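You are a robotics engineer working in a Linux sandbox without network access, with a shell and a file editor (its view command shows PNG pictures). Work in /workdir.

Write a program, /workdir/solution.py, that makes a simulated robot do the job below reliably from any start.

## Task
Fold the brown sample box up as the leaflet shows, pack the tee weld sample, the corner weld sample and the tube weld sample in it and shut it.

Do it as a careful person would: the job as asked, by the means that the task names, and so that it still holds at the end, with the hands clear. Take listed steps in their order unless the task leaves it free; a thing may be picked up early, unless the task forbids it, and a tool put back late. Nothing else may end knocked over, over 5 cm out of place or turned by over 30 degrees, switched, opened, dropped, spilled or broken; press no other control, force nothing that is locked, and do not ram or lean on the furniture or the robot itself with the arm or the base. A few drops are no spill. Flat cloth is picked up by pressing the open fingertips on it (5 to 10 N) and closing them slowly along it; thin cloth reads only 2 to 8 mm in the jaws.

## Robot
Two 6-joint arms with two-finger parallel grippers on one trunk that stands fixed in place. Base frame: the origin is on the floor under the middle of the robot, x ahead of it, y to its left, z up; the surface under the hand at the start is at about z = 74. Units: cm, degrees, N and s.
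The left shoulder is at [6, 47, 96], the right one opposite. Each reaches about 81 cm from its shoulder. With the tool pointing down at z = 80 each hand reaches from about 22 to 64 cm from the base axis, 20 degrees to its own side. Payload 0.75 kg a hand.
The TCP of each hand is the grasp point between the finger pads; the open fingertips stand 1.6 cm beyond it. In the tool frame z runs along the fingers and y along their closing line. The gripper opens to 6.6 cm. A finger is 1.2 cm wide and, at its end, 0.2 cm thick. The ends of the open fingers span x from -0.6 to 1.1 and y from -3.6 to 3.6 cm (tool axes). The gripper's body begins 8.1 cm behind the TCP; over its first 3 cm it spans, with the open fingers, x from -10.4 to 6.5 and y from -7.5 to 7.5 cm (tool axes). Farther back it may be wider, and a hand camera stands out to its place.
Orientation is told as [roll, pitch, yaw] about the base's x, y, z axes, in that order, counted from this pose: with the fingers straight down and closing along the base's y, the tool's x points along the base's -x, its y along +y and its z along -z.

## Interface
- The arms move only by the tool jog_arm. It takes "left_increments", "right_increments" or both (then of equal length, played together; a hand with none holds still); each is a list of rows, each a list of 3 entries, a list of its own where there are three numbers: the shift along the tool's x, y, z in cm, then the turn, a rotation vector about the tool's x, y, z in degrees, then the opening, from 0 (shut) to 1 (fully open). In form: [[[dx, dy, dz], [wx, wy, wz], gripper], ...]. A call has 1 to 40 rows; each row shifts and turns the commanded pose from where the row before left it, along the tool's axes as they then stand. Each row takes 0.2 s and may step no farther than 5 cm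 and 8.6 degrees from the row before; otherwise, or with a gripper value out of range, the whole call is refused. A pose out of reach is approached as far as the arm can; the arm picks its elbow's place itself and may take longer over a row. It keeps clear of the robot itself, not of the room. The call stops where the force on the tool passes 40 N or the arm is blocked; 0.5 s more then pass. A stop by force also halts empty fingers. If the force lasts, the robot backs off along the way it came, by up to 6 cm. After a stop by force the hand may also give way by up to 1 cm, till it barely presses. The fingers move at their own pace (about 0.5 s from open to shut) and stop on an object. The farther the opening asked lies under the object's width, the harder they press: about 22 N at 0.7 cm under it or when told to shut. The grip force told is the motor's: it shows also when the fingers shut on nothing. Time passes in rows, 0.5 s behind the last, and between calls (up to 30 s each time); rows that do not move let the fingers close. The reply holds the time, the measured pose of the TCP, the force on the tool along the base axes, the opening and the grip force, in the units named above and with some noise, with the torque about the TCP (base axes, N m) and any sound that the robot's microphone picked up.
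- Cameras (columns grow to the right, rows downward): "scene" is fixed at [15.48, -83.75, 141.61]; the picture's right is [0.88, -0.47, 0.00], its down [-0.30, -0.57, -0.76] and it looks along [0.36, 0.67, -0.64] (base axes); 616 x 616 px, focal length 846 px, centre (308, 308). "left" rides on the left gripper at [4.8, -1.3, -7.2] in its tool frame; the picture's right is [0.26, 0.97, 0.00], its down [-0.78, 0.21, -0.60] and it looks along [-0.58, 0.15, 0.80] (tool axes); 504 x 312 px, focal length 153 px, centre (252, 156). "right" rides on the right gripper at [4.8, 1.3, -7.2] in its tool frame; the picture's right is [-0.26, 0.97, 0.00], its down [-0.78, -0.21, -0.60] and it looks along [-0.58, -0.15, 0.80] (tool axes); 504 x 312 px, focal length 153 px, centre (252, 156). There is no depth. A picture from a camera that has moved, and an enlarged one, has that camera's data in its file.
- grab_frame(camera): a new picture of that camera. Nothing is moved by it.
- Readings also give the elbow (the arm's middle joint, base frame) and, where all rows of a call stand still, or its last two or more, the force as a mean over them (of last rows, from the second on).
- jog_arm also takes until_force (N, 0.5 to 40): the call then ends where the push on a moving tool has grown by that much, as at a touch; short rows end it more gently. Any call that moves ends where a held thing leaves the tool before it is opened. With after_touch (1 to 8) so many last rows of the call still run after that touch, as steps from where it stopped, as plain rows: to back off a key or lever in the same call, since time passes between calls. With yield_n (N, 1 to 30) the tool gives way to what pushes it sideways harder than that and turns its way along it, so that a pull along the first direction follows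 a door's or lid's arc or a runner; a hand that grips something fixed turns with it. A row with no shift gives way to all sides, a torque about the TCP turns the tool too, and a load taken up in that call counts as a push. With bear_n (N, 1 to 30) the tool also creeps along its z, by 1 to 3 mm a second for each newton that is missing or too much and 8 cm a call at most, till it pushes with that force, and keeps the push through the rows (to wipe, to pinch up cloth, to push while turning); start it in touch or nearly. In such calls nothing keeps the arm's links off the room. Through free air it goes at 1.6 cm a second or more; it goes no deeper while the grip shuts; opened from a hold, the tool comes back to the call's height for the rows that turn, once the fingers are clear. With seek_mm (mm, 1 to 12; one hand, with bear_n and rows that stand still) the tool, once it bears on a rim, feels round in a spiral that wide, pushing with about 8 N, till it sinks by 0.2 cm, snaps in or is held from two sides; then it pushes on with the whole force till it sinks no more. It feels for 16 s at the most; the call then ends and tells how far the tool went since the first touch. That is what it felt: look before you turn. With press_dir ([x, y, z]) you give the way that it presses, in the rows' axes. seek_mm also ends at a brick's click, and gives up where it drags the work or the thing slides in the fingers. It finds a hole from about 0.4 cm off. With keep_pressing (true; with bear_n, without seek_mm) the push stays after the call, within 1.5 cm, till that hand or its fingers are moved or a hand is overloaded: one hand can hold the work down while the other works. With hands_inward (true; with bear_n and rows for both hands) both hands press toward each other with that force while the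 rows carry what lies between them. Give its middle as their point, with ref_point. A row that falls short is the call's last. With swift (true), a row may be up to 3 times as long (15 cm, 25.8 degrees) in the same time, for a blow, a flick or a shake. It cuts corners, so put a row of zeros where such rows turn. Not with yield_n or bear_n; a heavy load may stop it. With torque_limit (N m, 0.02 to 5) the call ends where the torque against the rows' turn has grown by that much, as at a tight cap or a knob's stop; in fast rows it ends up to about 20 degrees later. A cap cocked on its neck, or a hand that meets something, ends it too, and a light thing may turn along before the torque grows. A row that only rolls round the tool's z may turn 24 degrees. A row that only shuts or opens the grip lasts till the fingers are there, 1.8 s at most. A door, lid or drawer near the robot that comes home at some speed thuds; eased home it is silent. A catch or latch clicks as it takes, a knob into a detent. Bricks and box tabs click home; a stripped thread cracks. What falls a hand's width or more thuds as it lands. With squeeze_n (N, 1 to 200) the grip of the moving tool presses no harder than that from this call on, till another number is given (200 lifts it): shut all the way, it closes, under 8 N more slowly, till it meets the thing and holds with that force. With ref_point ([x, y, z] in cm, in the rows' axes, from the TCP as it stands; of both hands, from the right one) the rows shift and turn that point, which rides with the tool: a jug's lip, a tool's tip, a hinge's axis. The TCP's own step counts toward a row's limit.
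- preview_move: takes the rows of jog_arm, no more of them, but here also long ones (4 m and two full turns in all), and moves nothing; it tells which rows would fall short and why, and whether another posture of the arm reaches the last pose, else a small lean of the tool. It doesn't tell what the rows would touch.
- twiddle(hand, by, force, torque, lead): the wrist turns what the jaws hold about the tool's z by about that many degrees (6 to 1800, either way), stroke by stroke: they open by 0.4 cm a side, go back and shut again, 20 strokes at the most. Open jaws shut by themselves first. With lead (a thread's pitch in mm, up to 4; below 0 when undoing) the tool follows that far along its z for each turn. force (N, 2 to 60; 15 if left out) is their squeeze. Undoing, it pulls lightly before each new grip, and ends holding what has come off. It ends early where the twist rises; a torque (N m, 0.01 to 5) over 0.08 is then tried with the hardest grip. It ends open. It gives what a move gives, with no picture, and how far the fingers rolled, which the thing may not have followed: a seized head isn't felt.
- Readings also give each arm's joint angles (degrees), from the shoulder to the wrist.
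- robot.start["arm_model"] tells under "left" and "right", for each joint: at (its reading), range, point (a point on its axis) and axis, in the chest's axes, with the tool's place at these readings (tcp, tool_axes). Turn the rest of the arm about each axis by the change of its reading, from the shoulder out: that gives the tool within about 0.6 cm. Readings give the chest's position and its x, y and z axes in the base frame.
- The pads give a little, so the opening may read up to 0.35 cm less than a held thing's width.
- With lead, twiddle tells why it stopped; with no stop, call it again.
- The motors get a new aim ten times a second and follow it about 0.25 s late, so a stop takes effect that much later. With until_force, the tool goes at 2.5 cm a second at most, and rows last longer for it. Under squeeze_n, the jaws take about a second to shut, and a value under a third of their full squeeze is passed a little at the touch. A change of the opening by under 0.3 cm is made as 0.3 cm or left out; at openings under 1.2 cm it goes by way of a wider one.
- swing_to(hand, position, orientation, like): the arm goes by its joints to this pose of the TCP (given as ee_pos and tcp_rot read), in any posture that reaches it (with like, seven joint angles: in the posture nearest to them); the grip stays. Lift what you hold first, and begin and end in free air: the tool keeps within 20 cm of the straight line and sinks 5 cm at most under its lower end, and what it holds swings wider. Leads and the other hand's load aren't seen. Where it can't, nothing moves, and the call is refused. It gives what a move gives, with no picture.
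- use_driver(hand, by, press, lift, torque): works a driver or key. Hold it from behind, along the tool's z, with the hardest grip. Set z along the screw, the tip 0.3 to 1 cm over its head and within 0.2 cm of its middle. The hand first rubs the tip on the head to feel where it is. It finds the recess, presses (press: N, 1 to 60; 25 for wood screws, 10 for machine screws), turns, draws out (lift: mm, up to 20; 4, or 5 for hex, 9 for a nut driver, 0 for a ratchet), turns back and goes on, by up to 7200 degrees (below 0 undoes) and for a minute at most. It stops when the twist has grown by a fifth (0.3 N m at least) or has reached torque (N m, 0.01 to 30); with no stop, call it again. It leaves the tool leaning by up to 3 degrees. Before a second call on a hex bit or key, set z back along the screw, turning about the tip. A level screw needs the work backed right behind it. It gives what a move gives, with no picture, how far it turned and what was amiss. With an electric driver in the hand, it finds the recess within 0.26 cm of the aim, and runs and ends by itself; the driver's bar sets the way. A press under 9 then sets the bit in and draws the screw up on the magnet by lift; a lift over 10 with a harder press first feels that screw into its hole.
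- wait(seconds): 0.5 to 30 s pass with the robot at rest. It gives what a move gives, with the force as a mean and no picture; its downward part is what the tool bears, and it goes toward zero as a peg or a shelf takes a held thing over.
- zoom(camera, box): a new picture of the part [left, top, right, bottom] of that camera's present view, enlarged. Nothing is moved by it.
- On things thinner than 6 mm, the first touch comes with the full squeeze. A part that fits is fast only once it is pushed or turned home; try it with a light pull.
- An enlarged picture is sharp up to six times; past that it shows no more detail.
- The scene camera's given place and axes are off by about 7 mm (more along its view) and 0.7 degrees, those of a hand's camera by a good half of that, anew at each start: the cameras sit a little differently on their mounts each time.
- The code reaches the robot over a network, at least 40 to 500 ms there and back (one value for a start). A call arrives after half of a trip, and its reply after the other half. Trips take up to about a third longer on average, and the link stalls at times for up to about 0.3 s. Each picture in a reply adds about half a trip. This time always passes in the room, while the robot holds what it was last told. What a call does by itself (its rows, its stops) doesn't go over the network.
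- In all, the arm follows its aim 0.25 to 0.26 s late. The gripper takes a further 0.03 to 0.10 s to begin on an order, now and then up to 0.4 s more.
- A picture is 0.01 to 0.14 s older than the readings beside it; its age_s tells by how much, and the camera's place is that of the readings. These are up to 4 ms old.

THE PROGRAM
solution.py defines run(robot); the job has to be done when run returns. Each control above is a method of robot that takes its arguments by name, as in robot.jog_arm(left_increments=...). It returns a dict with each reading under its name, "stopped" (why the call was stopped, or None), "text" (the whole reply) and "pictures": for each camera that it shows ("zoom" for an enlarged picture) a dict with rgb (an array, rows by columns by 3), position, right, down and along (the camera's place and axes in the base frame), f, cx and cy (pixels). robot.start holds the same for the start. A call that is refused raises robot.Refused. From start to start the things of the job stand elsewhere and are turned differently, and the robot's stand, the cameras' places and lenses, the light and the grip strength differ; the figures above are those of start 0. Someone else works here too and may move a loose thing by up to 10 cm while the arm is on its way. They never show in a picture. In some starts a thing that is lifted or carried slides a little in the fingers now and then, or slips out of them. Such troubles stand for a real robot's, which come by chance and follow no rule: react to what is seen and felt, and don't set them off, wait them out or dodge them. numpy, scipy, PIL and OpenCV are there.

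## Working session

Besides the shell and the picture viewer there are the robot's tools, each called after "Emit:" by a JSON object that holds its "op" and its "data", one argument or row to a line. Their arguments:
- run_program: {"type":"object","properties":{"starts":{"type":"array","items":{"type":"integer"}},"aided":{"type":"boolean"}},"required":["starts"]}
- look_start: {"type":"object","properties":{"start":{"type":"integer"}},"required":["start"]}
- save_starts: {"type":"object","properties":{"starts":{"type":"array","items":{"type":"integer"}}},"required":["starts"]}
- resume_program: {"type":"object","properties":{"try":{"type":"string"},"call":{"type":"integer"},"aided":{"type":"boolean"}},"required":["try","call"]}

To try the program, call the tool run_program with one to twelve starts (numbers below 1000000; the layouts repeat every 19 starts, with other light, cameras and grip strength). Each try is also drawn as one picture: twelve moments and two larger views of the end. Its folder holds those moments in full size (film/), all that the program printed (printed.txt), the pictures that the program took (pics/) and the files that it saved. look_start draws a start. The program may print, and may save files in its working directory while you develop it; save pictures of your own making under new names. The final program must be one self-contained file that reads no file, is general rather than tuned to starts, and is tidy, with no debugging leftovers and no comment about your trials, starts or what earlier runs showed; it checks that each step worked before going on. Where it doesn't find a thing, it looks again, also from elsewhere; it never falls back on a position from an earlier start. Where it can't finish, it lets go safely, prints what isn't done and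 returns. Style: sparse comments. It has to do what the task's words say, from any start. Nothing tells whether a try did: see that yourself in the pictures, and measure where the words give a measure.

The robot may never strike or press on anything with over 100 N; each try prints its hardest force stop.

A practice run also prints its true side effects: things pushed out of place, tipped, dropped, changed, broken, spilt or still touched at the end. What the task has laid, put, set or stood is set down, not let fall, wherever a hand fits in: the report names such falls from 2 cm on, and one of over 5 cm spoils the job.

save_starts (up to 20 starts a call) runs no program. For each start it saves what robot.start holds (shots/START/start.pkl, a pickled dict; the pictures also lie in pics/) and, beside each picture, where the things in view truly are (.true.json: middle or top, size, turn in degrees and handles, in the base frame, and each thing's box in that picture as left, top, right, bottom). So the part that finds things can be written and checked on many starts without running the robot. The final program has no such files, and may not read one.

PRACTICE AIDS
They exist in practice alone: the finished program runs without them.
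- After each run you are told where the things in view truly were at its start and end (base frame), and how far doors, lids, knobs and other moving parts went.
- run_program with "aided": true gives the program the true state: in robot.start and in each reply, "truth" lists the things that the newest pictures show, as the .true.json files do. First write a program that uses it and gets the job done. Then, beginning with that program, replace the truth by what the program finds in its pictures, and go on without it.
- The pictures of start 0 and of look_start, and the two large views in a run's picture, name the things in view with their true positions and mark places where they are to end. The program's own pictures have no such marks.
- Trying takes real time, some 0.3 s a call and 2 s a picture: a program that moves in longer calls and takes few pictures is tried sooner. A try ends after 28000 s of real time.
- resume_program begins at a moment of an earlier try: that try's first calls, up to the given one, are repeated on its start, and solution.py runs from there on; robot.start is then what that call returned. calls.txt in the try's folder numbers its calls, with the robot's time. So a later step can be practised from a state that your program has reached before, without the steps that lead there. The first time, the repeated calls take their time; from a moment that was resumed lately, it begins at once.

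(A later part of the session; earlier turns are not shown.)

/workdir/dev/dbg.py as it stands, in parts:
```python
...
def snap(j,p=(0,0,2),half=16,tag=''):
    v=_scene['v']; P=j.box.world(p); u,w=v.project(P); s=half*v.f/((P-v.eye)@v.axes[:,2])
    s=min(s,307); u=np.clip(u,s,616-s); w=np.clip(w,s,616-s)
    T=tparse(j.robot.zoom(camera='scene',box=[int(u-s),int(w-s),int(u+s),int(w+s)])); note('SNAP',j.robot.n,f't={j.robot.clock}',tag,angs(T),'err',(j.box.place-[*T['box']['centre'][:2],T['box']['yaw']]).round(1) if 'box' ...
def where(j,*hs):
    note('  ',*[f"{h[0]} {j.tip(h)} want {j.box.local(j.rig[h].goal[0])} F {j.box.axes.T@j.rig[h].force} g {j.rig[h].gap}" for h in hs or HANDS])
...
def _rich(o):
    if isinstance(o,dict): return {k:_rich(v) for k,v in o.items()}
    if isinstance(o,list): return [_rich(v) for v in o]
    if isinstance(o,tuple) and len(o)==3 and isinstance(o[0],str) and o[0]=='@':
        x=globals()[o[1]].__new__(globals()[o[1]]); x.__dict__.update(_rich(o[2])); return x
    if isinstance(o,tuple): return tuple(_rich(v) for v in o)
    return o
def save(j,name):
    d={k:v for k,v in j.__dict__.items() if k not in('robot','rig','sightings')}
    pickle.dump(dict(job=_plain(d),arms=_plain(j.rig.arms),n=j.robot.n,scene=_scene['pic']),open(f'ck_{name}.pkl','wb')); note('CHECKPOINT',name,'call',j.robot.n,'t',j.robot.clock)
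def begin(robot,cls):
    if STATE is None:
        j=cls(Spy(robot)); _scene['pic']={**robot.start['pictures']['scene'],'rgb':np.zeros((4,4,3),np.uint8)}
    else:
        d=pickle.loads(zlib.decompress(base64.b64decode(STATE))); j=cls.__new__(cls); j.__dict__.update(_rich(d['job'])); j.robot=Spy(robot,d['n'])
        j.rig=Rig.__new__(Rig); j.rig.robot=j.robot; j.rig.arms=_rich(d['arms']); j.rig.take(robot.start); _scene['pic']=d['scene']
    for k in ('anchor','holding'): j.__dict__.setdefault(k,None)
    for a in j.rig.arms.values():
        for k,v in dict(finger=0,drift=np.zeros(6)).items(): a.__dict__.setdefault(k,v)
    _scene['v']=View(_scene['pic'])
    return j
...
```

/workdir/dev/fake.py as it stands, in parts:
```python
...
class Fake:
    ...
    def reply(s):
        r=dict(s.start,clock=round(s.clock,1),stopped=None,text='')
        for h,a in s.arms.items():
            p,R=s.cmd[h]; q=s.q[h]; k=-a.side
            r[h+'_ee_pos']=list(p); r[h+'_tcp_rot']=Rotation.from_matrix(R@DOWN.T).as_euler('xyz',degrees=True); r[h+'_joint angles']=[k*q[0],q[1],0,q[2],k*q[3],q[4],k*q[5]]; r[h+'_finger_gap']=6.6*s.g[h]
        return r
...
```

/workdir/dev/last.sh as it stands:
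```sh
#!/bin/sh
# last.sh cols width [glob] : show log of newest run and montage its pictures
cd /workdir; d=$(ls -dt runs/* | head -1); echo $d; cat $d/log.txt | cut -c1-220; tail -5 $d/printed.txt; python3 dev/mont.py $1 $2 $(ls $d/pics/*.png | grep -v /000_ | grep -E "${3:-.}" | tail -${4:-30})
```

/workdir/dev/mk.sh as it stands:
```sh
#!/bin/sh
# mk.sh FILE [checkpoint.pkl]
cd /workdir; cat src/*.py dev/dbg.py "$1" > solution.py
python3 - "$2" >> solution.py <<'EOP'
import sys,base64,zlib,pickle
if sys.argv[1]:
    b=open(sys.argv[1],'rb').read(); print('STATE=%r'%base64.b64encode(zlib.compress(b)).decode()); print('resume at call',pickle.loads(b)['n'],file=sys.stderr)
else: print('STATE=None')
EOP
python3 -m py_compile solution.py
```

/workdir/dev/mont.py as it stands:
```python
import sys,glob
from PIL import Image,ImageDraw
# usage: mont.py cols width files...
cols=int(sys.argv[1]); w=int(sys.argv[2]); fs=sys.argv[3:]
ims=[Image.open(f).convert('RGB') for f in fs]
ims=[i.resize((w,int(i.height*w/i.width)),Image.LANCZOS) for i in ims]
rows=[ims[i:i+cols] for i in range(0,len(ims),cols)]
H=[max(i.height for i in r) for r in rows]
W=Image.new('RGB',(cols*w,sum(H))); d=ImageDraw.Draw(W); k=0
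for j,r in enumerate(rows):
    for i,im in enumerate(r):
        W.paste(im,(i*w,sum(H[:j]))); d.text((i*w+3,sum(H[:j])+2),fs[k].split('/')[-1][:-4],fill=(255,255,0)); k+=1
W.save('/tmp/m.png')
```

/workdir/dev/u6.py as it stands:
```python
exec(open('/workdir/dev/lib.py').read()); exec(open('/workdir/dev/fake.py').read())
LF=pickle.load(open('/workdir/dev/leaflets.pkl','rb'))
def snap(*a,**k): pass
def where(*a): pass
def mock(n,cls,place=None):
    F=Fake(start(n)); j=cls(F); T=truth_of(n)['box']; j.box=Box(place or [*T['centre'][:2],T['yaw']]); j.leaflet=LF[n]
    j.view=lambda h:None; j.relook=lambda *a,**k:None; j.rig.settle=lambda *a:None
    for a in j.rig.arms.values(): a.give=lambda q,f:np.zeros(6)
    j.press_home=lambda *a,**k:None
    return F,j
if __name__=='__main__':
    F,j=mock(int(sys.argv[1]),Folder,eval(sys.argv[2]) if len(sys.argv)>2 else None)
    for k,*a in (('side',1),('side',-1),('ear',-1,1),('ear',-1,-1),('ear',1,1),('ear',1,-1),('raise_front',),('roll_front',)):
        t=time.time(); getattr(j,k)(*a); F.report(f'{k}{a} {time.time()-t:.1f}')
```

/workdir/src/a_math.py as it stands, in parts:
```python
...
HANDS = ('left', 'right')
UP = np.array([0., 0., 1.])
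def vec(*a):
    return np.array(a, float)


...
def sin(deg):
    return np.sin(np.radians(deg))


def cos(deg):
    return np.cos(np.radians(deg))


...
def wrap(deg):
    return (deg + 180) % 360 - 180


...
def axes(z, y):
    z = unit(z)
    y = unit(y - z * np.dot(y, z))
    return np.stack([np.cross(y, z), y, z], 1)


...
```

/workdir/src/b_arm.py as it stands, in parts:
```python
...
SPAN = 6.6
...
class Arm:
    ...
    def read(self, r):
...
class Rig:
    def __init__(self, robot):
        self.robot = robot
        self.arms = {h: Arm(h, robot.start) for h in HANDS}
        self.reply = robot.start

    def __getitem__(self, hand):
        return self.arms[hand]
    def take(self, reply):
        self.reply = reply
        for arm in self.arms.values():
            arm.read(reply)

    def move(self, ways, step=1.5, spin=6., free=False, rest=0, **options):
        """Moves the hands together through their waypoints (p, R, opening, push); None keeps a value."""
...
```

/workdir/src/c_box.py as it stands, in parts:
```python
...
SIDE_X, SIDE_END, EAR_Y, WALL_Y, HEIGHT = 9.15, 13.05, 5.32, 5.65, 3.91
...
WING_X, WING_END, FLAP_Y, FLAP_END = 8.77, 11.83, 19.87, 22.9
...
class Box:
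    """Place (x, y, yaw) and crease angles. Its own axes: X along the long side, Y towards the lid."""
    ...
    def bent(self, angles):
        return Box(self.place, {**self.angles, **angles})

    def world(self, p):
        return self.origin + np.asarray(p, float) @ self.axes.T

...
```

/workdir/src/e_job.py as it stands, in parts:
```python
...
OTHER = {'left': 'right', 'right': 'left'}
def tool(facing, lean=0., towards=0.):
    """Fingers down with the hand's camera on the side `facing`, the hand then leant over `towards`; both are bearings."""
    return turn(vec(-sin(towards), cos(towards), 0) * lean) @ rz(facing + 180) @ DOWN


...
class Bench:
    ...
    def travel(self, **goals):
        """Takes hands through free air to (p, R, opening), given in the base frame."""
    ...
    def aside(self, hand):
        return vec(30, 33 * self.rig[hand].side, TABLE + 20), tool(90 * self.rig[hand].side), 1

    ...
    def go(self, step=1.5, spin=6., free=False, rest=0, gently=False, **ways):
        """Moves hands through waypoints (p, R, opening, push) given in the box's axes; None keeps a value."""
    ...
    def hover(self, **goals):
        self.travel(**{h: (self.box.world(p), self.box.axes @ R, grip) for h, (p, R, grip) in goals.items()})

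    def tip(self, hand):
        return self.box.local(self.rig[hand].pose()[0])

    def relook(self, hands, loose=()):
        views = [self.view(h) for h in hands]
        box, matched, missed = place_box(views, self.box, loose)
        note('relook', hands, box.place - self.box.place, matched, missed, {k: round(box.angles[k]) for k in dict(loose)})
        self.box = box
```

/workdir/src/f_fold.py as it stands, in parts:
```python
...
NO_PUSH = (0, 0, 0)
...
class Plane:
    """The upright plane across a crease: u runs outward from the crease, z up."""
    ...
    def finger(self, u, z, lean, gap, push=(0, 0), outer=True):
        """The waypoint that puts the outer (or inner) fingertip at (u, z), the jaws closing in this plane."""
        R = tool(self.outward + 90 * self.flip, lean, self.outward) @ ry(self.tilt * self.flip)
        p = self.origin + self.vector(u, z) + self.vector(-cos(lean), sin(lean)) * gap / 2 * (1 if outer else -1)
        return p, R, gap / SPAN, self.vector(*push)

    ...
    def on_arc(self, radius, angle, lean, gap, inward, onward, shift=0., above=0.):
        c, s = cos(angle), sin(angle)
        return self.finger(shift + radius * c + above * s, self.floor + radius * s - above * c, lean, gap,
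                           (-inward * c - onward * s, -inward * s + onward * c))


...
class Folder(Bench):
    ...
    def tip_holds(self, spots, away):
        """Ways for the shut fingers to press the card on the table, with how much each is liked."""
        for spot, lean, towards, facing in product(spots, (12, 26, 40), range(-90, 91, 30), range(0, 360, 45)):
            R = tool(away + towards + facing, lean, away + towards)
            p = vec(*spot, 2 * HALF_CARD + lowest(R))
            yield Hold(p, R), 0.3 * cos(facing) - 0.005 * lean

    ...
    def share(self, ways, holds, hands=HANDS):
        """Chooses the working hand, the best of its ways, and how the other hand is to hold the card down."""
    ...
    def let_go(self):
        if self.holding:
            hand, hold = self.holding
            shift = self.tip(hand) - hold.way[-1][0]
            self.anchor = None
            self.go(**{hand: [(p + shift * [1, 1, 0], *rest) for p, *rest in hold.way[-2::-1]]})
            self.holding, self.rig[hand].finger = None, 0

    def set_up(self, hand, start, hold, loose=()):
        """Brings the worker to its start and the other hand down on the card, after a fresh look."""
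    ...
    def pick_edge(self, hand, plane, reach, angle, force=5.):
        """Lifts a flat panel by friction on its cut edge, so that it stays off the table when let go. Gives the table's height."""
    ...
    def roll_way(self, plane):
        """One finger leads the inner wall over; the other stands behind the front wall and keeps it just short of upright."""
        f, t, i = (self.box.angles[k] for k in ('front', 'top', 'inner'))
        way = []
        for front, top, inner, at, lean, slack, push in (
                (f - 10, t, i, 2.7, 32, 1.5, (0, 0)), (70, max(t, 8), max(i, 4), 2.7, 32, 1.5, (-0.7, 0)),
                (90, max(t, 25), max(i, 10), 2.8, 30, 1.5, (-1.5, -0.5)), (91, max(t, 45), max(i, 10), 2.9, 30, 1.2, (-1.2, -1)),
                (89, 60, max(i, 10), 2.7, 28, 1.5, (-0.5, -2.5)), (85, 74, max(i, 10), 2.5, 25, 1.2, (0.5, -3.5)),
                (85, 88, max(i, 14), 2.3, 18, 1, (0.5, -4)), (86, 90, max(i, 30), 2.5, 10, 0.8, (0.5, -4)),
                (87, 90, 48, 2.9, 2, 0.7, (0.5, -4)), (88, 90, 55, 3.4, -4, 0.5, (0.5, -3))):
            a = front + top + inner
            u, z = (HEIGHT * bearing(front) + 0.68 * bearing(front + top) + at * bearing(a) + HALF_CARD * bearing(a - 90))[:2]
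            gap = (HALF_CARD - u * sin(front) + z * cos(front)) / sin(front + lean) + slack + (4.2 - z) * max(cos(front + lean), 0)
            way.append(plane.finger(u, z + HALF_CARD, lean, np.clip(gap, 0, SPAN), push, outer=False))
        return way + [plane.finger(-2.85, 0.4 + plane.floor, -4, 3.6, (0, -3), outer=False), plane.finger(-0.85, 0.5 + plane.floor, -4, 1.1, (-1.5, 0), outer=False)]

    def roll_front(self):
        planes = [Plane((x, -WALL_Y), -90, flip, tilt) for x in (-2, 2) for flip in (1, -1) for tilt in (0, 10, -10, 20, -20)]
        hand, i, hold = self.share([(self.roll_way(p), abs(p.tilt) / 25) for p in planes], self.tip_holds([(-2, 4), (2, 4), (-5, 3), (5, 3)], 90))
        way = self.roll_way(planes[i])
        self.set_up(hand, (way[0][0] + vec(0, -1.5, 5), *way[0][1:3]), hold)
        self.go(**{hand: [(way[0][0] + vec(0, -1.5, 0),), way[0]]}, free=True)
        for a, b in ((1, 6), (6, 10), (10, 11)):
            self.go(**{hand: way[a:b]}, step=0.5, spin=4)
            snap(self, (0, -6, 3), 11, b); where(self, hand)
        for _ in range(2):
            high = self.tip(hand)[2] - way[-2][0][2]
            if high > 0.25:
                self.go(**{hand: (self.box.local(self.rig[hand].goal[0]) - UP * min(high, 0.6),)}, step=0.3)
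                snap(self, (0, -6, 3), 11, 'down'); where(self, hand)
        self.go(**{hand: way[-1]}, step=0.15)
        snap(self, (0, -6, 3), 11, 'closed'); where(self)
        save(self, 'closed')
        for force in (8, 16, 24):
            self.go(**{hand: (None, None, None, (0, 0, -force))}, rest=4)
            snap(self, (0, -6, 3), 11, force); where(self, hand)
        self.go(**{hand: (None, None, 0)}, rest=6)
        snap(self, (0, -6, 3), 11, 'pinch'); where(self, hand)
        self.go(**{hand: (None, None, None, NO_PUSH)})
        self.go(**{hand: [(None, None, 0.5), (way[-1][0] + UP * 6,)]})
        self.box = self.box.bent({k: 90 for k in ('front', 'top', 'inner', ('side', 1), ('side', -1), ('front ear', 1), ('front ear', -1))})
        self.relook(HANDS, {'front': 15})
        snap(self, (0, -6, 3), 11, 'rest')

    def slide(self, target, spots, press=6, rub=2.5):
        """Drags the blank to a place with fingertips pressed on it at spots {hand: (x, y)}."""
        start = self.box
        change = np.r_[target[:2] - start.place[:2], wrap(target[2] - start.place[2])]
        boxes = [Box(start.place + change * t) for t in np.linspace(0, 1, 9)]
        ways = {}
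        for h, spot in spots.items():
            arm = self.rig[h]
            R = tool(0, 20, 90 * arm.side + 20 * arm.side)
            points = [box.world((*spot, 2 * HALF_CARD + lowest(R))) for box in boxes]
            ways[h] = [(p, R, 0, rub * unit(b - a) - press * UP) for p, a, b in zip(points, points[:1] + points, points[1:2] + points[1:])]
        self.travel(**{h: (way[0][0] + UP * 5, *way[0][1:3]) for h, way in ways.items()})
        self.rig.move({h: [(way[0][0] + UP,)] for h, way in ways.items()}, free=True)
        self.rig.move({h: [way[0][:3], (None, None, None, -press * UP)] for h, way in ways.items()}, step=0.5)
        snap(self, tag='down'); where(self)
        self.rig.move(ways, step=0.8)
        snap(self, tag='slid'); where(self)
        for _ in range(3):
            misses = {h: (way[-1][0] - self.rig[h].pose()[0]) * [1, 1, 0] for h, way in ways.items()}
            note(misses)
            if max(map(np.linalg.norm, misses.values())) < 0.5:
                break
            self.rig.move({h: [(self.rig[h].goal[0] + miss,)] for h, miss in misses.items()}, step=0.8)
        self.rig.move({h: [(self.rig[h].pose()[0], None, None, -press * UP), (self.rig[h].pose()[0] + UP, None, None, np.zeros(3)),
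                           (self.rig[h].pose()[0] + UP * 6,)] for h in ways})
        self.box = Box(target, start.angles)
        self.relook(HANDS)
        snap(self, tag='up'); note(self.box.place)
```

Emit:
{"op": "resume_program", "data": {
  "try": "057_start8",
  "call": 204,
  "aided": true
}}

```text
start 8: the program ran to its end; ended at 356 s after 15 calls; force stops 0; side effects: lab box is still touched; picture: runs/058_start8/film.png
truly, at the start (base frame, cm): brown sample box middle [36.2, -3.8, 74.1], turned -35.0 degrees; tee weld sample middle [39.6, 24.8, 75.0], turned -35.0 degrees; brown sample box inside top [36.3, -3.6, 74.3], turned -35.0 degrees; corner weld sample middle [23.7, 20.0, 75.0], turned 99.0 degrees; tube weld sample middle [62.7, -18.0, 75.0], turned 59.0 degrees; brown sample box right front ear middle [40.7, -16.5, 74.1], turned to -0.0 degrees (shut 90.0, open 0.0); brown sample box right side middle [45.2, -10.2, 74.1], turned to 0.0 degrees (shut 90.0, open 0.0); brown sample box wall top middle [30.4, -11.8, 74.1], turned to -0.0 degrees (shut 90.0, open 0.0); brown sample box front wall middle [31.7, -10.0, 74.1], turned to -0.0 degrees (shut 90.0, open 0.0); brown sample box inner wall middle [29.1, -13.7, 74.1], turned to -0.0 degrees (shut 90.0, open 0.0); brown sample box right back ear middle [49.6, -4.0, 74.1], turned to 0.0 degrees (shut 90.0, open 0.0); brown sample box left lid wing middle [36.6, 14.3, 74.1], turned to 0.0 degrees (shut 90.0, open 0.0); brown sample box left back ear middle [31.5, 8.8, 74.1], turned to 0.0 degrees (shut 90.0, open 0.0); brown sample box back wall middle [40.6, 2.5, 74.1], turned to -0.0 degrees (shut 90.0, open 0.0); brown sample box left front ear middle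 [22.6, -3.7, 74.1], turned to -0.0 degrees (shut 90.0, open 0.0); brown sample box left side middle [27.1, 2.7, 74.1], turned to 0.0 degrees (shut 90.0, open 0.0)
truly, at the end (base frame, cm): brown sample box middle [41.7, 0.3, 74.1], turned -35.0 degrees; tee weld sample middle [39.6, 24.8, 75.0], turned -35.0 degrees; brown sample box inside top [41.8, 0.5, 74.3], turned -35.0 degrees; corner weld sample middle [23.7, 20.0, 75.0], turned 99.0 degrees; tube weld sample middle [62.7, -18.0, 75.0], turned 59.0 degrees; brown sample box back wall middle [46.0, 6.6, 74.2], turned to 1.1 degrees (shut 90.0, open 0.0); brown sample box wall top middle [38.6, -4.1, 78.1], turned to 78.7 degrees (shut 90.0, open 0.0); brown sample box right back ear middle [50.3, 0.7, 76.0], turned to 92.2 degrees (shut 90.0, open 0.0); brown sample box inner wall middle [38.8, -3.8, 76.3], turned to 100.0 degrees (shut 90.0, open 0.0); brown sample box front wall middle [38.4, -4.3, 76.1], turned to 89.4 degrees (shut 90.0, open 0.0); brown sample box right front ear middle [44.1, -7.9, 76.0], turned to 89.5 degrees (shut 90.0, open 0.0); brown sample box right side middle [49.1, -4.9, 76.1], turned to 91.3 degrees (shut 90.0, open 0.0); brown sample box left back ear middle [39.2, 9.0, 76.1], turned to 81.0 degrees (shut 90.0, open 0.0); brown sample box lid middle [50.1, 12.4, 74.3], turned to -0.2 degrees (shut 90.0, open 0.0); brown sample box left side middle [34.1, 5.6, 76.1], turned to 88.4 degrees (shut 90.0, open 0.0); brown sample box right lid wing middle [58.5, 6.8, 74.3], turned to 0.1 degrees (shut 90.0, open 0.0)
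truly, parts that move: brown sample box right front ear turns from 90 (shut) to 0 (open) degrees: -0 at the start, -0 to 96.1 on the way, 89.5 at the end; brown sample box right side turns from 90 (shut) to 0 (open) degrees: 0 at the start, 0 to 91.9 on the way, 91.3 at the end; brown sample box wall top turns from 90 (shut) to 0 (open) degrees: -0 at the start, -0 to 98.7 on the way, 78.7 at the end; brown sample box front wall turns from 90 (shut) to 0 (open) degrees: -0 at the start, -0 to 90.5 on the way, 89.4 at the end; brown sample box inner wall turns from 90 (shut) to 0 (open) degrees: -0 at the start, -0 to 110.9 on the way, 100 at the end; brown sample box right back ear turns from 90 (shut) to 0 (open) degrees: 0 at the start, 0 to 92.3 on the way, 92.2 at the end; brown sample box left lid wing turns from 90 (shut) to 0 (open) degrees: 0 at the start, 0 to 0 on the way, 0 at the end; brown sample box left back ear turns from 90 (shut) to 0 (open) degrees: 0 at the start, 0 to 81 on the way, 81 at the end
```

```bash
cd /workdir && dev/last.sh 4 300 zoom 4
```

```text
runs/058_start8
  go on: stopped in row 1 (right hand): the held thing left the tool;
SNAP 207 t=333.9 up ls=88 rs=91 lfe=90 rfe=90 lbe=81 rbe=92 fw=90 wt=70 iw=107 bw=2 box=[41.7, 0.6]-36 TILT 2 err [-0.1 -0.6 -0.4]
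    [89.6, 70.1, 107.1] tab Y -4.82 z 0.45
   r [ 2.06 -5.2   1.62] want [ 2.02 -5.35  2.12] F [  1.6   10.63 -10.  ] g 1.16
SNAP 209 t=335.3 pinch ls=88 rs=91 lfe=90 rfe=90 lbe=81 rbe=92 fw=90 wt=69 iw=111 bw=3 box=[41.7, 0.6]-37 TILT 3 err [-0.1 -0.7  0.6]
    [90.0, 69.2, 110.9] tab Y -5.02 z 0.45
   r [ 2.04 -5.17  1.88] want [ 2.02 -5.32  2.12] F [ 0.4 -0.2 -3. ] g 0.81
SNAP 211 t=337.7 10 ls=88 rs=91 lfe=90 rfe=90 lbe=81 rbe=92 fw=90 wt=72 iw=109 bw=1 box=[41.7, 0.6]-36 err [-0.1 -0.7 -0.4]
    [90.4, 71.6, 108.7] tab Y -5.02 z 0.42
   r [ 2.08 -5.27  1.21] want [ 2.02 -5.3   2.12] F [-1.98  4.88  6.8 ] g 0.84
SNAP 213 t=340.1 20 ls=88 rs=91 lfe=90 rfe=90 lbe=81 rbe=92 fw=90 wt=74 iw=106 bw=1 box=[41.7, 0.6]-36 err [-0.1 -0.7 -0.4]
    [90.4, 74.0, 106.4] tab Y -5.02 z 0.39
   r [ 2.14 -5.26  1.14] want [ 2.01 -5.28  2.12] F [-5.55  6.84 17.  ] g 0.86
  SOUND heard: click, click
SNAP 215 t=342.6 30 ls=88 rs=91 lfe=90 rfe=90 lbe=81 rbe=92 fw=90 wt=79 iw=101 bw=1 box=[41.7, 0.5]-36 err [-0.1 -0.6 -0.4]
    [90.5, 79.4, 101.2] tab Y -5.02 z 0.33
   r [ 2.19 -5.26  1.05] want [ 1.99 -5.28  2.12] F [-7.18  8.37 29.9 ] g 0.92
SNAP 217 t=346.6 off ls=88 rs=91 lfe=90 rfe=90 lbe=81 rbe=92 fw=89 wt=79 iw=100 bw=1 box=[41.7, 0.3]-35 err [-0.2 -0.5 -1.4]
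    [89.3, 78.7, 100.1] tab Y -4.9 z 0.35
SNAP 219 t=355.4 later ls=88 rs=91 lfe=90 rfe=90 lbe=81 rbe=92 fw=89 wt=79 iw=100 bw=1 box=[41.7, 0.3]-35 err [-0.2 -0.5 -1.4]
    [89.4, 78.7, 100.0] tab Y -4.9 z 0.35
```

```bash
cd /workdir && python3 - <<'EOF'
s=open('src/f_fold.py').read()
a=s.index("        self.go(**{hand: way[-1]}, step=0.15)")
b=s.index("    def slide(")
s=s[:a]+"""        self.go(**{hand: [way[-1], (None, None, 0)]}, step=0.15, rest=1)
        snap(self, (0, -6, 3), 11, 'closed'); where(self)
        self.rig.heard = ''
        for force in (20, 28, 30, 30):
            self.go(**{hand: (None, None, None, (0, 0, -force))}, rest=5)
            snap(self, (0, -6, 3), 11, force); where(self, hand)
            if 'click' in self.rig.heard:
                break
        p = self.tip(hand)
        self.go(**{hand: [(p, None, None, NO_PUSH), (None, None, 0.5), (p + UP * 5,), (None, None, 0)]})
        self.box = self.box.bent({k: 90 for k in ('front', 'top', 'inner', ('side', 1), ('side', -1), ('front ear', 1), ('front ear', -1))})
        self.relook(HANDS, {'front': 15})
        snap(self, (0, -6, 3), 11, 'rest'); save(self, 'clicked')
        self.go(**{hand: (vec(p[0], -5.45, HEIGHT + 0.5),)}, step=0.5)
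        for force in (10, 20, 30):
            self.go(**{hand: (None, None, None, (0, 0, -force))}, rest=3)
            snap(self, (0, -6, 3), 11, force); where(self, hand)
        self.go(**{hand: [(None, None, None, NO_PUSH), (vec(p[0], -5.45, 8),)]})
        snap(self, (0, -6, 3), 11, 'seated')

"""+s[b:]
s=s.replace("return way + [plane.finger(-2.85, 0.4 + plane.floor, -4, 3.6, (0, -3), outer=False), plane.finger(-0.85, 0.5 + plane.floor, -4, 1.1, (-1.5, 0), outer=False)]",
"return way + [plane.finger(-2.85, 0.5 + plane.floor, -4, 3.6, (0, -3), outer=False), plane.finger(-0.85, 0.7 + plane.floor, -4, 0.9, (-1.5, 0), outer=False)]")
open('src/f_fold.py','w').write(s)
s=open('src/b_arm.py').read()
s=s.replace("""        self.reply = robot.start

""","""        self.reply, self.heard = robot.start, ''

""")
s=s.replace("""        self.reply = reply
""","""        self.reply = reply
        self.heard += ' '.join(re.findall(r'heard:(.*)', reply['text']))
""")
open('src/b_arm.py','w').write(s)
s=open('dev/dbg.py').read()
s=s.replace("j.rig.arms=_rich(d['arms']);","j.rig.arms=_rich(d['arms']); j.rig.heard='';")
open('dev/dbg.py','w').write(s)
EOF
cat > dev/f3.py <<'EOF'
@guard
def run(j):
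    if j.box.angles['front']==0: j.box=j.box.bent({'front':45})
    j.roll_front(); save(j,'rolled')
EOF
dev/mk.sh dev/f3.py runs/050_start8/ck_raised.pkl
```

```text
resume at call 193
```

Emit:
{"op": "resume_program", "data": {
  "try": "050_start8",
  "call": 193,
  "aided": true
}}

```text
start 8: the program ran to its end; ended at 352 s after 28 calls; force stops 0; side effects: lab box is still touched; picture: runs/059_start8/film.png
truly, at the start (base frame, cm): brown sample box middle [36.2, -3.8, 74.1], turned -35.0 degrees; tee weld sample middle [39.6, 24.8, 75.0], turned -35.0 degrees; brown sample box inside top [36.3, -3.6, 74.3], turned -35.0 degrees; corner weld sample middle [23.7, 20.0, 75.0], turned 99.0 degrees; tube weld sample middle [62.7, -18.0, 75.0], turned 59.0 degrees; brown sample box right front ear middle [40.7, -16.5, 74.1], turned to -0.0 degrees (shut 90.0, open 0.0); brown sample box right side middle [45.2, -10.2, 74.1], turned to 0.0 degrees (shut 90.0, open 0.0); brown sample box wall top middle [30.4, -11.8, 74.1], turned to -0.0 degrees (shut 90.0, open 0.0); brown sample box front wall middle [31.7, -10.0, 74.1], turned to -0.0 degrees (shut 90.0, open 0.0); brown sample box inner wall middle [29.1, -13.7, 74.1], turned to -0.0 degrees (shut 90.0, open 0.0); brown sample box right back ear middle [49.6, -4.0, 74.1], turned to 0.0 degrees (shut 90.0, open 0.0); brown sample box left lid wing middle [36.6, 14.3, 74.1], turned to 0.0 degrees (shut 90.0, open 0.0); brown sample box left back ear middle [31.5, 8.8, 74.1], turned to 0.0 degrees (shut 90.0, open 0.0); brown sample box back wall middle [40.6, 2.5, 74.1], turned to -0.0 degrees (shut 90.0, open 0.0); brown sample box left front ear middle [22.6, -3.7, 74.1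], turned to -0.0 degrees (shut 90.0, open 0.0); brown sample box left side middle [27.1, 2.7, 74.1], turned to 0.0 degrees (shut 90.0, open 0.0)
truly, at the end (base frame, cm): brown sample box middle [41.8, 0.6, 74.1], turned -36.0 degrees; tee weld sample middle [39.6, 24.8, 75.0], turned -35.0 degrees; brown sample box inside top [41.9, 0.8, 74.3], turned -36.0 degrees; corner weld sample middle [23.7, 20.0, 75.0], turned 99.0 degrees; tube weld sample middle [62.7, -18.0, 75.0], turned 59.0 degrees; brown sample box back wall middle [46.3, 6.8, 74.2], turned to 0.9 degrees (shut 90.0, open 0.0); brown sample box right back ear middle [50.4, 0.8, 76.0], turned to 92.2 degrees (shut 90.0, open 0.0); brown sample box wall top middle [38.6, -3.7, 78.1], turned to 79.8 degrees (shut 90.0, open 0.0); brown sample box inner wall middle [38.9, -3.4, 76.3], turned to 99.0 degrees (shut 90.0, open 0.0); brown sample box front wall middle [38.4, -4.0, 76.1], turned to 89.3 degrees (shut 90.0, open 0.0); brown sample box right front ear middle [44.1, -7.6, 76.0], turned to 89.5 degrees (shut 90.0, open 0.0); brown sample box right side middle [49.1, -4.7, 76.1], turned to 91.5 degrees (shut 90.0, open 0.0); brown sample box left back ear middle [39.5, 9.3, 76.1], turned to 81.0 degrees (shut 90.0, open 0.0); brown sample box lid middle [50.4, 12.6, 74.2], turned to -0.2 degrees (shut 90.0, open 0.0); brown sample box left side middle [34.3, 6.0, 76.1], turned to 88.6 degrees (shut 90.0, open 0.0); brown sample box right lid wing middle [58.7, 6.8, 74.3], turned to 0.2 degrees (shut 90.0, open 0.0)
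truly, parts that move: brown sample box right front ear turns from 90 (shut) to 0 (open) degrees: -0 at the start, -0 to 96.5 on the way, 89.5 at the end; brown sample box right side turns from 90 (shut) to 0 (open) degrees: 0 at the start, 0 to 91.9 on the way, 91.5 at the end; brown sample box wall top turns from 90 (shut) to 0 (open) degrees: -0 at the start, -0 to 98.7 on the way, 79.8 at the end; brown sample box front wall turns from 90 (shut) to 0 (open) degrees: -0 at the start, -0 to 90.5 on the way, 89.3 at the end; brown sample box inner wall turns from 90 (shut) to 0 (open) degrees: -0 at the start, -0 to 110.1 on the way, 99 at the end; brown sample box right back ear turns from 90 (shut) to 0 (open) degrees: 0 at the start, 0 to 92.3 on the way, 92.2 at the end; brown sample box left lid wing turns from 90 (shut) to 0 (open) degrees: 0 at the start, 0 to 0 on the way, 0 at the end; brown sample box left back ear turns from 90 (shut) to 0 (open) degrees: 0 at the start, 0 to 81 on the way, 81 at the end
```

```bash
cd /workdir && dev/last.sh 4 300 zoom 4
```

```text
runs/059_start8
share right 19 margin 2.19 hold [2.   4.   0.62] [-0.32  0.56  0.77] [ 0.34  0.82 -0.45]
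relook ['right'] [ 0.1  -0.06  0.33] 88 19 {}
SNAP 198 t=324.4 6 ls=85 rs=83 lfe=95 rfe=96 lbe=81 rbe=92 fw=88 wt=64 iw=12 bw=1 box=[41.8, 0.6]-36 err [-0.2 -0.6 -0.2]
   r [ 2.21 -4.91  4.32] want [ 2.01 -5.07  3.92] F [-1.85 -8.3   6.7 ] g 4.75
SNAP 200 t=326.8 10 ls=92 rs=92 lfe=92 rfe=92 lbe=81 rbe=92 fw=89 wt=99 iw=40 bw=1 box=[41.8, 0.6]-36 err [-0.2 -0.6 -0.2]
   r [ 2.2  -4.53  1.82] want [ 2.   -4.8   1.59] F [ -2.75 -13.67   7.3 ] g 3.89
SNAP 202 t=328.0 11 ls=92 rs=92 lfe=91 rfe=91 lbe=81 rbe=92 fw=88 wt=98 iw=43 bw=1 box=[41.8, 0.6]-36 err [-0.2 -0.6 -0.2]
   r [ 2.2  -4.32  0.84] want [ 2.01 -4.6   0.91] F [ -2.69 -11.89   4.6 ] g 3.62
SNAP 204 t=330.2 closed ls=89 rs=92 lfe=90 rfe=90 lbe=81 rbe=92 fw=90 wt=70 iw=110 bw=1 box=[41.8, 0.6]-36 TILT 1 err [-0.2 -0.6 -0.2]
   l [1.92 3.92 0.36] want [2.16 2.74 0.62] F [-2.9   0.23 24.8 ] g 0.0 r [ 2.18 -5.25  0.91] want [ 2.02 -5.26  1.01] F [-0.96  2.15 -6.9 ] g 0.84
SNAP 206 t=333.5 20 ls=89 rs=92 lfe=90 rfe=90 lbe=81 rbe=92 fw=90 wt=76 iw=105 bw=1 box=[41.8, 0.6]-36 err [-0.2 -0.6 -0.2]
   r [ 2.26 -5.24  0.56] want [ 2.   -5.25  1.01] F [-5.06  3.86 22.4 ] g 0.89
  SOUND heard: click, click
SNAP 208 t=335.9 28 ls=89 rs=92 lfe=90 rfe=90 lbe=81 rbe=92 fw=90 wt=80 iw=100 bw=1 box=[41.8, 0.6]-36 err [-0.2 -0.6 -0.2]
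   r [ 2.27 -5.26  0.45] want [ 1.99 -5.26  1.01] F [-8.53 -1.04 31.9 ] g 0.92
relook ('left', 'right') [-0.24  0.06 -0.22] 73 1 {'front': 90}
SNAP 212 t=340.3 rest ls=89 rs=92 lfe=90 rfe=90 lbe=81 rbe=92 fw=89 wt=80 iw=99 bw=1 box=[41.8, 0.6]-36 err [-0.4 -0.5 -0.5]
CHECKPOINT clicked call 212 t 340.3
SNAP 215 t=344.3 10 ls=89 rs=92 lfe=90 rfe=90 lbe=81 rbe=92 fw=89 wt=80 iw=99 bw=1 box=[41.8, 0.6]-36 err [-0.4 -0.5 -0.5]
   r [ 2.44 -5.62  4.12] want [ 2.27 -5.46  4.41] F [-2.43 -7.14 14.1 ] g 0.0
SNAP 217 t=346.6 20 ls=89 rs=92 lfe=90 rfe=90 lbe=81 rbe=92 fw=89 wt=80 iw=99 bw=1 box=[41.8, 0.6]-36 err [-0.4 -0.5 -0.5]
   r [ 2.45 -5.63  4.05] want [ 2.25 -5.46  4.41] F [-5.47  3.54 25.8 ] g 0.0
SNAP 219 t=348.8 30 ls=89 rs=92 lfe=90 rfe=90 lbe=81 rbe=92 fw=89 wt=80 iw=99 bw=1 box=[41.8, 0.6]-36 err [-0.4 -0.5 -0.5]
   r [ 2.46 -5.68  3.96] want [ 2.23 -5.48  4.41] F [-7.23  6.59 37.8 ] g 0.0
SNAP 221 t=352.2 seated ls=89 rs=92 lfe=90 rfe=90 lbe=81 rbe=92 fw=89 wt=80 iw=99 bw=1 box=[41.8, 0.6]-36 err [-0.4 -0.5 -0.5]
CHECKPOINT rolled call 221 t 352.2
```

View /workdir/runs/059_start8/film.png

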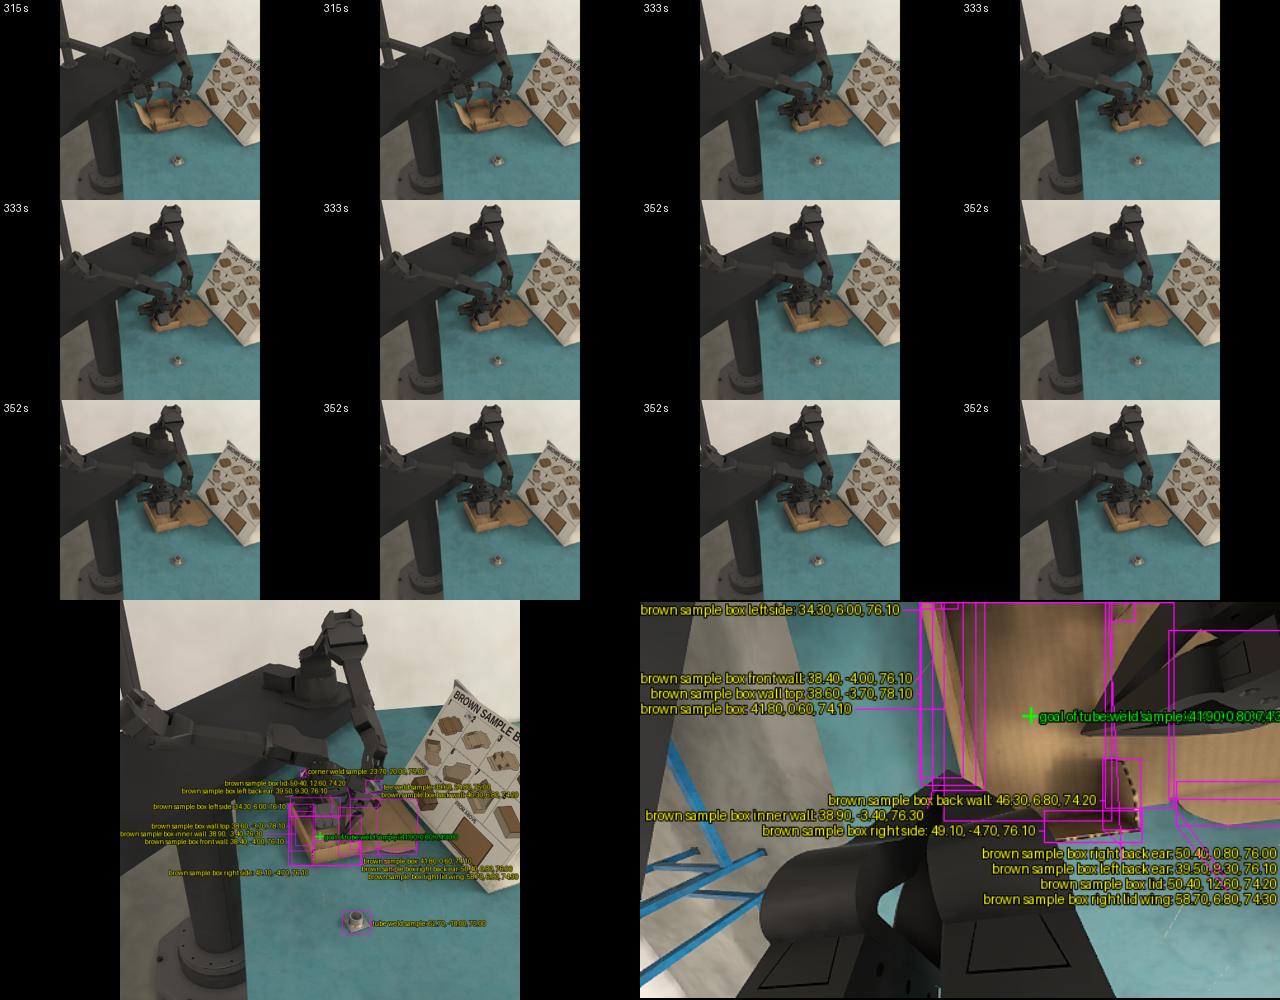

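```bash
cd /workdir && cat dev/mock.py dev/fake.py dev/lib.py; ls pics | head -20; ls start0/pics
```

```text
exec(open('/workdir/dev/u6.py').read().split("if __name__")[0])
def angs(*a): return ''
def tparse(*a): return ''
def save(j,n): F.report(n)
def guard(f): return f
_n=note
def note(*a):
    if isinstance(a[0],str) and a[0] in ('share',): _n(*a)
F,j=mock(8,Folder,eval(sys.argv[2]) if len(sys.argv)>2 else None)
exec(open(sys.argv[1]).read()); run(j)
# kinematic stand-in for the robot: checks paths offline
class Fake:
    class Refused(Exception): pass
    def __init__(s,S):
        s.start=S; s.arms={h:Arm(h,S) for h in HANDS}; s.cmd={h:a.told for h,a in s.arms.items()}; s.q={h:a.q for h,a in s.arms.items()}; s.g={h:1. for h in HANDS}; s.clock=0; s.log=[]
    def reply(s):
        r=dict(s.start,clock=round(s.clock,1),stopped=None,text='')
        for h,a in s.arms.items():
            p,R=s.cmd[h]; q=s.q[h]; k=-a.side
            r[h+'_ee_pos']=list(p); r[h+'_tcp_rot']=Rotation.from_matrix(R@DOWN.T).as_euler('xyz',degrees=True); r[h+'_joint angles']=[k*q[0],q[1],0,q[2],k*q[3],q[4],k*q[5]]; r[h+'_finger_gap']=6.6*s.g[h]
        return r
    def jog_arm(s,**kw):
        rows={h:kw[h+'_increments'] for h in HANDS if h+'_increments' in kw}; n=len(next(iter(rows.values()))); assert all(len(r)==n for r in rows.values()) and 0<n<=40
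        for i in range(n):
            for h in rows:
                d,w,g=rows[h][i]; k=3 if kw.get('swift') else 1; assert np.linalg.norm(d)<=5*k and np.linalg.norm(w)<=8.6*k and 0<=g<=1,(d,w,g)
                p,R=s.cmd[h]; s.cmd[h]=(p+R@d,R@turn(w)); s.g[h]=g; a=s.arms[h]; q=a.ik(s.cmd[h][0]+s.cmd[h][1]@TIP,s.cmd[h][1],s.q[h]); assert q is not None; s.q[h]=q
            B={h:s.arms[h].balls(s.q[h],s.g[h]) for h in HANDS}
            s.log.append((s.clock+.2*i,apart(*B.values()),*[s.arms[h].ease(s.q[h]) for h in HANDS],*[(B[h][6:,2]-B[h][6:,3]).min()-74 for h in HANDS]))
        s.clock+=.2*n+.7; return s.reply()
    def grab_frame(s,camera): return s.reply()
    def zoom(s,**k): return s.reply()
    def wait(s,seconds): s.clock+=seconds; return s.reply()
    def report(s,tag=''):
        if s.log: L=np.array(s.log); print(f'{tag:14s} t={s.clock:.0f} apart/easeL/easeR/lowL/lowR',L.min(0)[1:].round(1)); s.log=[]
import sys,os,glob,pickle,json
def note(*a): print(*a)
for _f in sorted(glob.glob('/workdir/src/*.py')): exec(compile(open(_f).read().replace('angle > 155','angle > 955'),_f,'exec'))
np.set_printoptions(precision=2,suppress=True,linewidth=200)
def start(n): return pickle.load(open(f'/workdir/shots/{n}/start.pkl','rb'))
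def newest(): return max(glob.glob('/workdir/runs/*'),key=os.path.getmtime)
import time
def truth_of(n):
    t=json.load(open(f'/workdir/shots/{n}/pics/000_scene.true.json'))['things']
    for k in ('left','right'): t+=json.load(open(f'/workdir/shots/{n}/pics/000_{k}.true.json'))['things']
    return {x['name'].replace('brown sample box ','').replace('brown sample box','box'):x for x in t}
def draw(v,box,k=1):
    im=cv2.resize(v.rgb.astype(np.uint8),None,fx=k,fy=k,interpolation=cv2.INTER_CUBIC)
    i,f,uv,n=v.outline(box.frames()); off,ok=v.edges(uv,n,2)
    for u,o,g in zip(uv,off,ok): cv2.circle(im,(int(u[0]*k),int(u[1]*k)),1,(0,255,0) if g and abs(o)<1.2 else (255,0,0),-1)
    return im
def sheet(ims,cols,w=None,path='/tmp/m.png'):
    if w: ims=[cv2.resize(i,(w,int(i.shape[0]*w/i.shape[1])),interpolation=cv2.INTER_AREA) for i in ims]
    H=max(i.shape[0] for i in ims);W=max(i.shape[1] for i in ims); out=np.zeros((H*((len(ims)+cols-1)//cols),W*cols,3),np.uint8)
    for k,i in enumerate(ims): out[k//cols*H:k//cols*H+i.shape[0],k%cols*W:k%cols*W+i.shape[1]]=i
    cv2.imwrite(path,out[...,::-1])
000_left.json
000_left.png
000_right.json
000_right.png
000_scene.json
000_scene.png
```

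```bash
cd /workdir && cat > dev/f3.py <<'EOF'
def carry(self,hand,target,x=0,flip=1):
    self.let_go()
    R=tool(90*flip-90,0,0)
    self.travel(**{OTHER[hand]:self.aside(OTHER[hand])})
    self.hover(**{hand:(vec(x,-5.3,7),R,0.5)})
    self.relook([hand])
    self.go(**{hand:[(vec(x,-5.3,1.6),R,0.5),(None,None,0)]},rest=3,step=1)
    start=self.box; change=np.r_[target[:2]-start.place[:2],wrap(target[2]-start.place[2])]
    boxes=[Box(start.place+change*t) for t in np.linspace(0,1,9)]
    self.rig.move({hand:[(b.world((x,-5.3,1.6)),b.axes@R) for b in boxes]},step=1,spin=4,rest=2)
    self.box=Box(target,start.angles)
    self.go(**{hand:[(None,None,.5),(None,),(None,),(vec(x,-5.3,8),)]})
    self.relook(HANDS); snap(self,tag='carried')
def table_way(plane,reach,peak):
    way = [plane.finger(reach + 0.5, plane.floor, 8, SPAN)]
    for a, below, force in ((7, 0.4, 2), (14, 0.55, 3), (22, 0.7, 3), (32, .8, 3), (45, .9, 2.8), (60, .9, 2.2), (75, .9, 2)):
        way.append(plane.finger(reach * cos(a) + 0.15 * sin(a) - 0.14 * below, plane.floor + reach * sin(a) - below, 8, SPAN, (-force, 0)))
    return way + [plane.on_arc(2.1, a, 8, SPAN, 0, 3, 0, -0.15) for a in np.linspace(90,peak,6)]
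def crease(self,name,origins,outward,reach,spots,peak=172,hold_s=3):
    planes = [Plane(o, outward, flip, tilt) for o in origins for flip in (1, -1) for tilt in (0, 10, -10, 20, -20)]
    hand, i, hold = self.share([(table_way(p,reach,peak), abs(p.tilt) / 25) for p in planes], self.tip_holds(spots, outward+180))
    plane=planes[i]
    self.set_up(hand, plane.finger(reach + 0.5, 5, 8, SPAN)[:3], hold)
    self.pick_edge(hand, plane, reach, 48, 7)
    way=table_way(plane,reach,peak)
    self.go(**{hand: way[0]}, step=0.6)
    self.go(**{hand: way[1:]}, step=0.5)
    self.go(**{hand: plane.on_arc(2.1, peak, 8, SPAN, 0, 12, 0, -0.15)},rest=5*hold_s)
    snap(self,(*plane.origin[:2],2),10,'peak'); where(self)
    self.go(**{hand: [plane.on_arc(2.3, a, 8, SPAN, 0, 0, 0, -0.15) for a in (150,130, 110, 90)] + [plane.finger(2, z, 8, SPAN) for z in (3.5, 7)]})
    self.box=self.box.bent({name:92}); self.relook(HANDS,{name:12}); snap(self,(*plane.origin[:2],2),10,'rest')
@guard
def run(j):
    carry(j,'right',vec(36,-13,-20)); save(j,'carried')
    crease(j,'flap',[(x,FLAP_Y) for x in (-4,0,4)],90,3.03,[(x,y) for x in(-6,6) for y in (12,16)]); save(j,'flap')
    for s in (1,-1):
        crease(j,('wing',s),[(s*WING_X,15.5)],90-90*s,3.06,[(-s*x,y) for x in(3,5) for y in (12,15)]); save(j,'wing%d'%s)
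EOF
python3 dev/mock.py dev/f3.py "(41.8,0.6,-36)" && dev/mk.sh dev/f3.py runs/059_start8/ck_rolled.pkl
```

```text
carried        t=14 apart/easeL/easeR/lowL/lowR [18.3 36.7 16.9 27.8  9.1]
share left 0 margin 3 hold [ 6.   12.    0.62] [ 0.32 -0.56  0.77] [-0.34 -0.82 -0.45]
flap           t=46 apart/easeL/easeR/lowL/lowR [ 2.7 15.9 14.6  6.3  4. ]
share right 3 margin 1.5490967261827393 hold [-5.   15.    0.62] [-0.64  0.    0.77] [-0.77  0.   -0.64]
wing1          t=81 apart/easeL/easeR/lowL/lowR [ 1.3 17.   6.9  2.9  3.6]
share left 0 margin 3 hold [ 3.   12.    0.62] [ 0.32 -0.56  0.77] [-0.34 -0.82 -0.45]
wing-1         t=116 apart/easeL/easeR/lowL/lowR [ 2.8 17.1 16.5  2.9  3.8]resume at call 221
```

Emit:
{"op": "resume_program", "data": {
  "try": "059_start8",
  "call": 221,
  "aided": true
}}

```text
start 8: the program ran to its end; ended at 478 s after 75 calls; force stops 0; side effects: lab box lid is still touched; picture: runs/060_start8/film.png
truly, at the start (base frame, cm): brown sample box middle [36.2, -3.8, 74.1], turned -35.0 degrees; tee weld sample middle [39.6, 24.8, 75.0], turned -35.0 degrees; brown sample box inside top [36.3, -3.6, 74.3], turned -35.0 degrees; corner weld sample middle [23.7, 20.0, 75.0], turned 99.0 degrees; tube weld sample middle [62.7, -18.0, 75.0], turned 59.0 degrees; brown sample box right front ear middle [40.7, -16.5, 74.1], turned to -0.0 degrees (shut 90.0, open 0.0); brown sample box right side middle [45.2, -10.2, 74.1], turned to 0.0 degrees (shut 90.0, open 0.0); brown sample box wall top middle [30.4, -11.8, 74.1], turned to -0.0 degrees (shut 90.0, open 0.0); brown sample box front wall middle [31.7, -10.0, 74.1], turned to -0.0 degrees (shut 90.0, open 0.0); brown sample box inner wall middle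 [29.1, -13.7, 74.1], turned to -0.0 degrees (shut 90.0, open 0.0); brown sample box right back ear middle [49.6, -4.0, 74.1], turned to 0.0 degrees (shut 90.0, open 0.0); brown sample box left lid wing middle [36.6, 14.3, 74.1], turned to 0.0 degrees (shut 90.0, open 0.0); brown sample box left back ear middle [31.5, 8.8, 74.1], turned to 0.0 degrees (shut 90.0, open 0.0); brown sample box back wall middle [40.6, 2.5, 74.1], turned to -0.0 degrees (shut 90.0, open 0.0); brown sample box left front ear middle [22.6, -3.7, 74.1], turned to -0.0 degrees (shut 90.0, open 0.0); brown sample box left side middle [27.1, 2.7, 74.1], turned to 0.0 degrees (shut 90.0, open 0.0)
truly, at the end (base frame, cm): brown sample box middle [37.7, -15.9, 74.2], turned -16.0 degrees; tee weld sample middle [39.6, 24.8, 75.0], turned -35.0 degrees; brown sample box inside top [37.7, -15.8, 74.3], turned -16.0 degrees; corner weld sample middle [23.7, 20.0, 75.0], turned 99.0 degrees; tube weld sample middle [62.7, -18.0, 75.0], turned 59.0 degrees; brown sample box right lid wing middle [49.9, -3.9, 75.5], turned to 100.6 degrees (shut 90.0, open 0.0); brown sample box lid middle [41.8, -1.8, 74.1], turned to 0.2 degrees (shut 90.0, open 0.0); brown sample box back wall middle [39.8, -8.6, 74.1], turned to -0.2 degrees (shut 90.0, open 0.0); brown sample box right back ear middle [45.7, -12.8, 76.0], turned to 92.0 degrees (shut 90.0, open 0.0); brown sample box left lid wing middle [32.1, 1.3, 74.2], turned to 0.3 degrees (shut 90.0, open 0.0); brown sample box lid flap middle [43.6, 4.6, 74.2], turned to 0.8 degrees (shut 90.0, open 0.0); brown sample box left back ear middle [32.5, -8.5, 76.1], turned to 81.0 degrees (shut 90.0, open 0.0); brown sample box right side middle [46.4, -18.5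, 76.1], turned to 91.4 degrees (shut 90.0, open 0.0); brown sample box left side middle [28.8, -13.4, 76.1], turned to 88.5 degrees (shut 90.0, open 0.0); brown sample box inner wall middle [36.3, -20.7, 76.3], turned to 99.1 degrees (shut 90.0, open 0.0); brown sample box wall top middle [36.2, -21.1, 78.1], turned to 79.6 degrees (shut 90.0, open 0.0)
truly, parts that move: brown sample box right front ear turns from 90 (shut) to 0 (open) degrees: -0 at the start, -0 to 96.5 on the way, 89.5 at the end; brown sample box right side turns from 90 (shut) to 0 (open) degrees: 0 at the start, 0 to 91.9 on the way, 91.4 at the end; brown sample box wall top turns from 90 (shut) to 0 (open) degrees: -0 at the start, -0 to 98.7 on the way, 79.6 at the end; brown sample box front wall turns from 90 (shut) to 0 (open) degrees: -0 at the start, -0 to 90.5 on the way, 89.3 at the end; brown sample box inner wall turns from 90 (shut) to 0 (open) degrees: -0 at the start, -0 to 110.1 on the way, 99.1 at the end; brown sample box right back ear turns from 90 (shut) to 0 (open) degrees: 0 at the start, 0 to 92.3 on the way, 92 at the end; brown sample box left lid wing turns from 90 (shut) to 0 (open) degrees: 0 at the start, 0 to 0.9 on the way, 0.3 at the end; brown sample box left back ear turns from 90 (shut) to 0 (open) degrees: 0 at the start, 0 to 81 on the way, 81 at the end
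```

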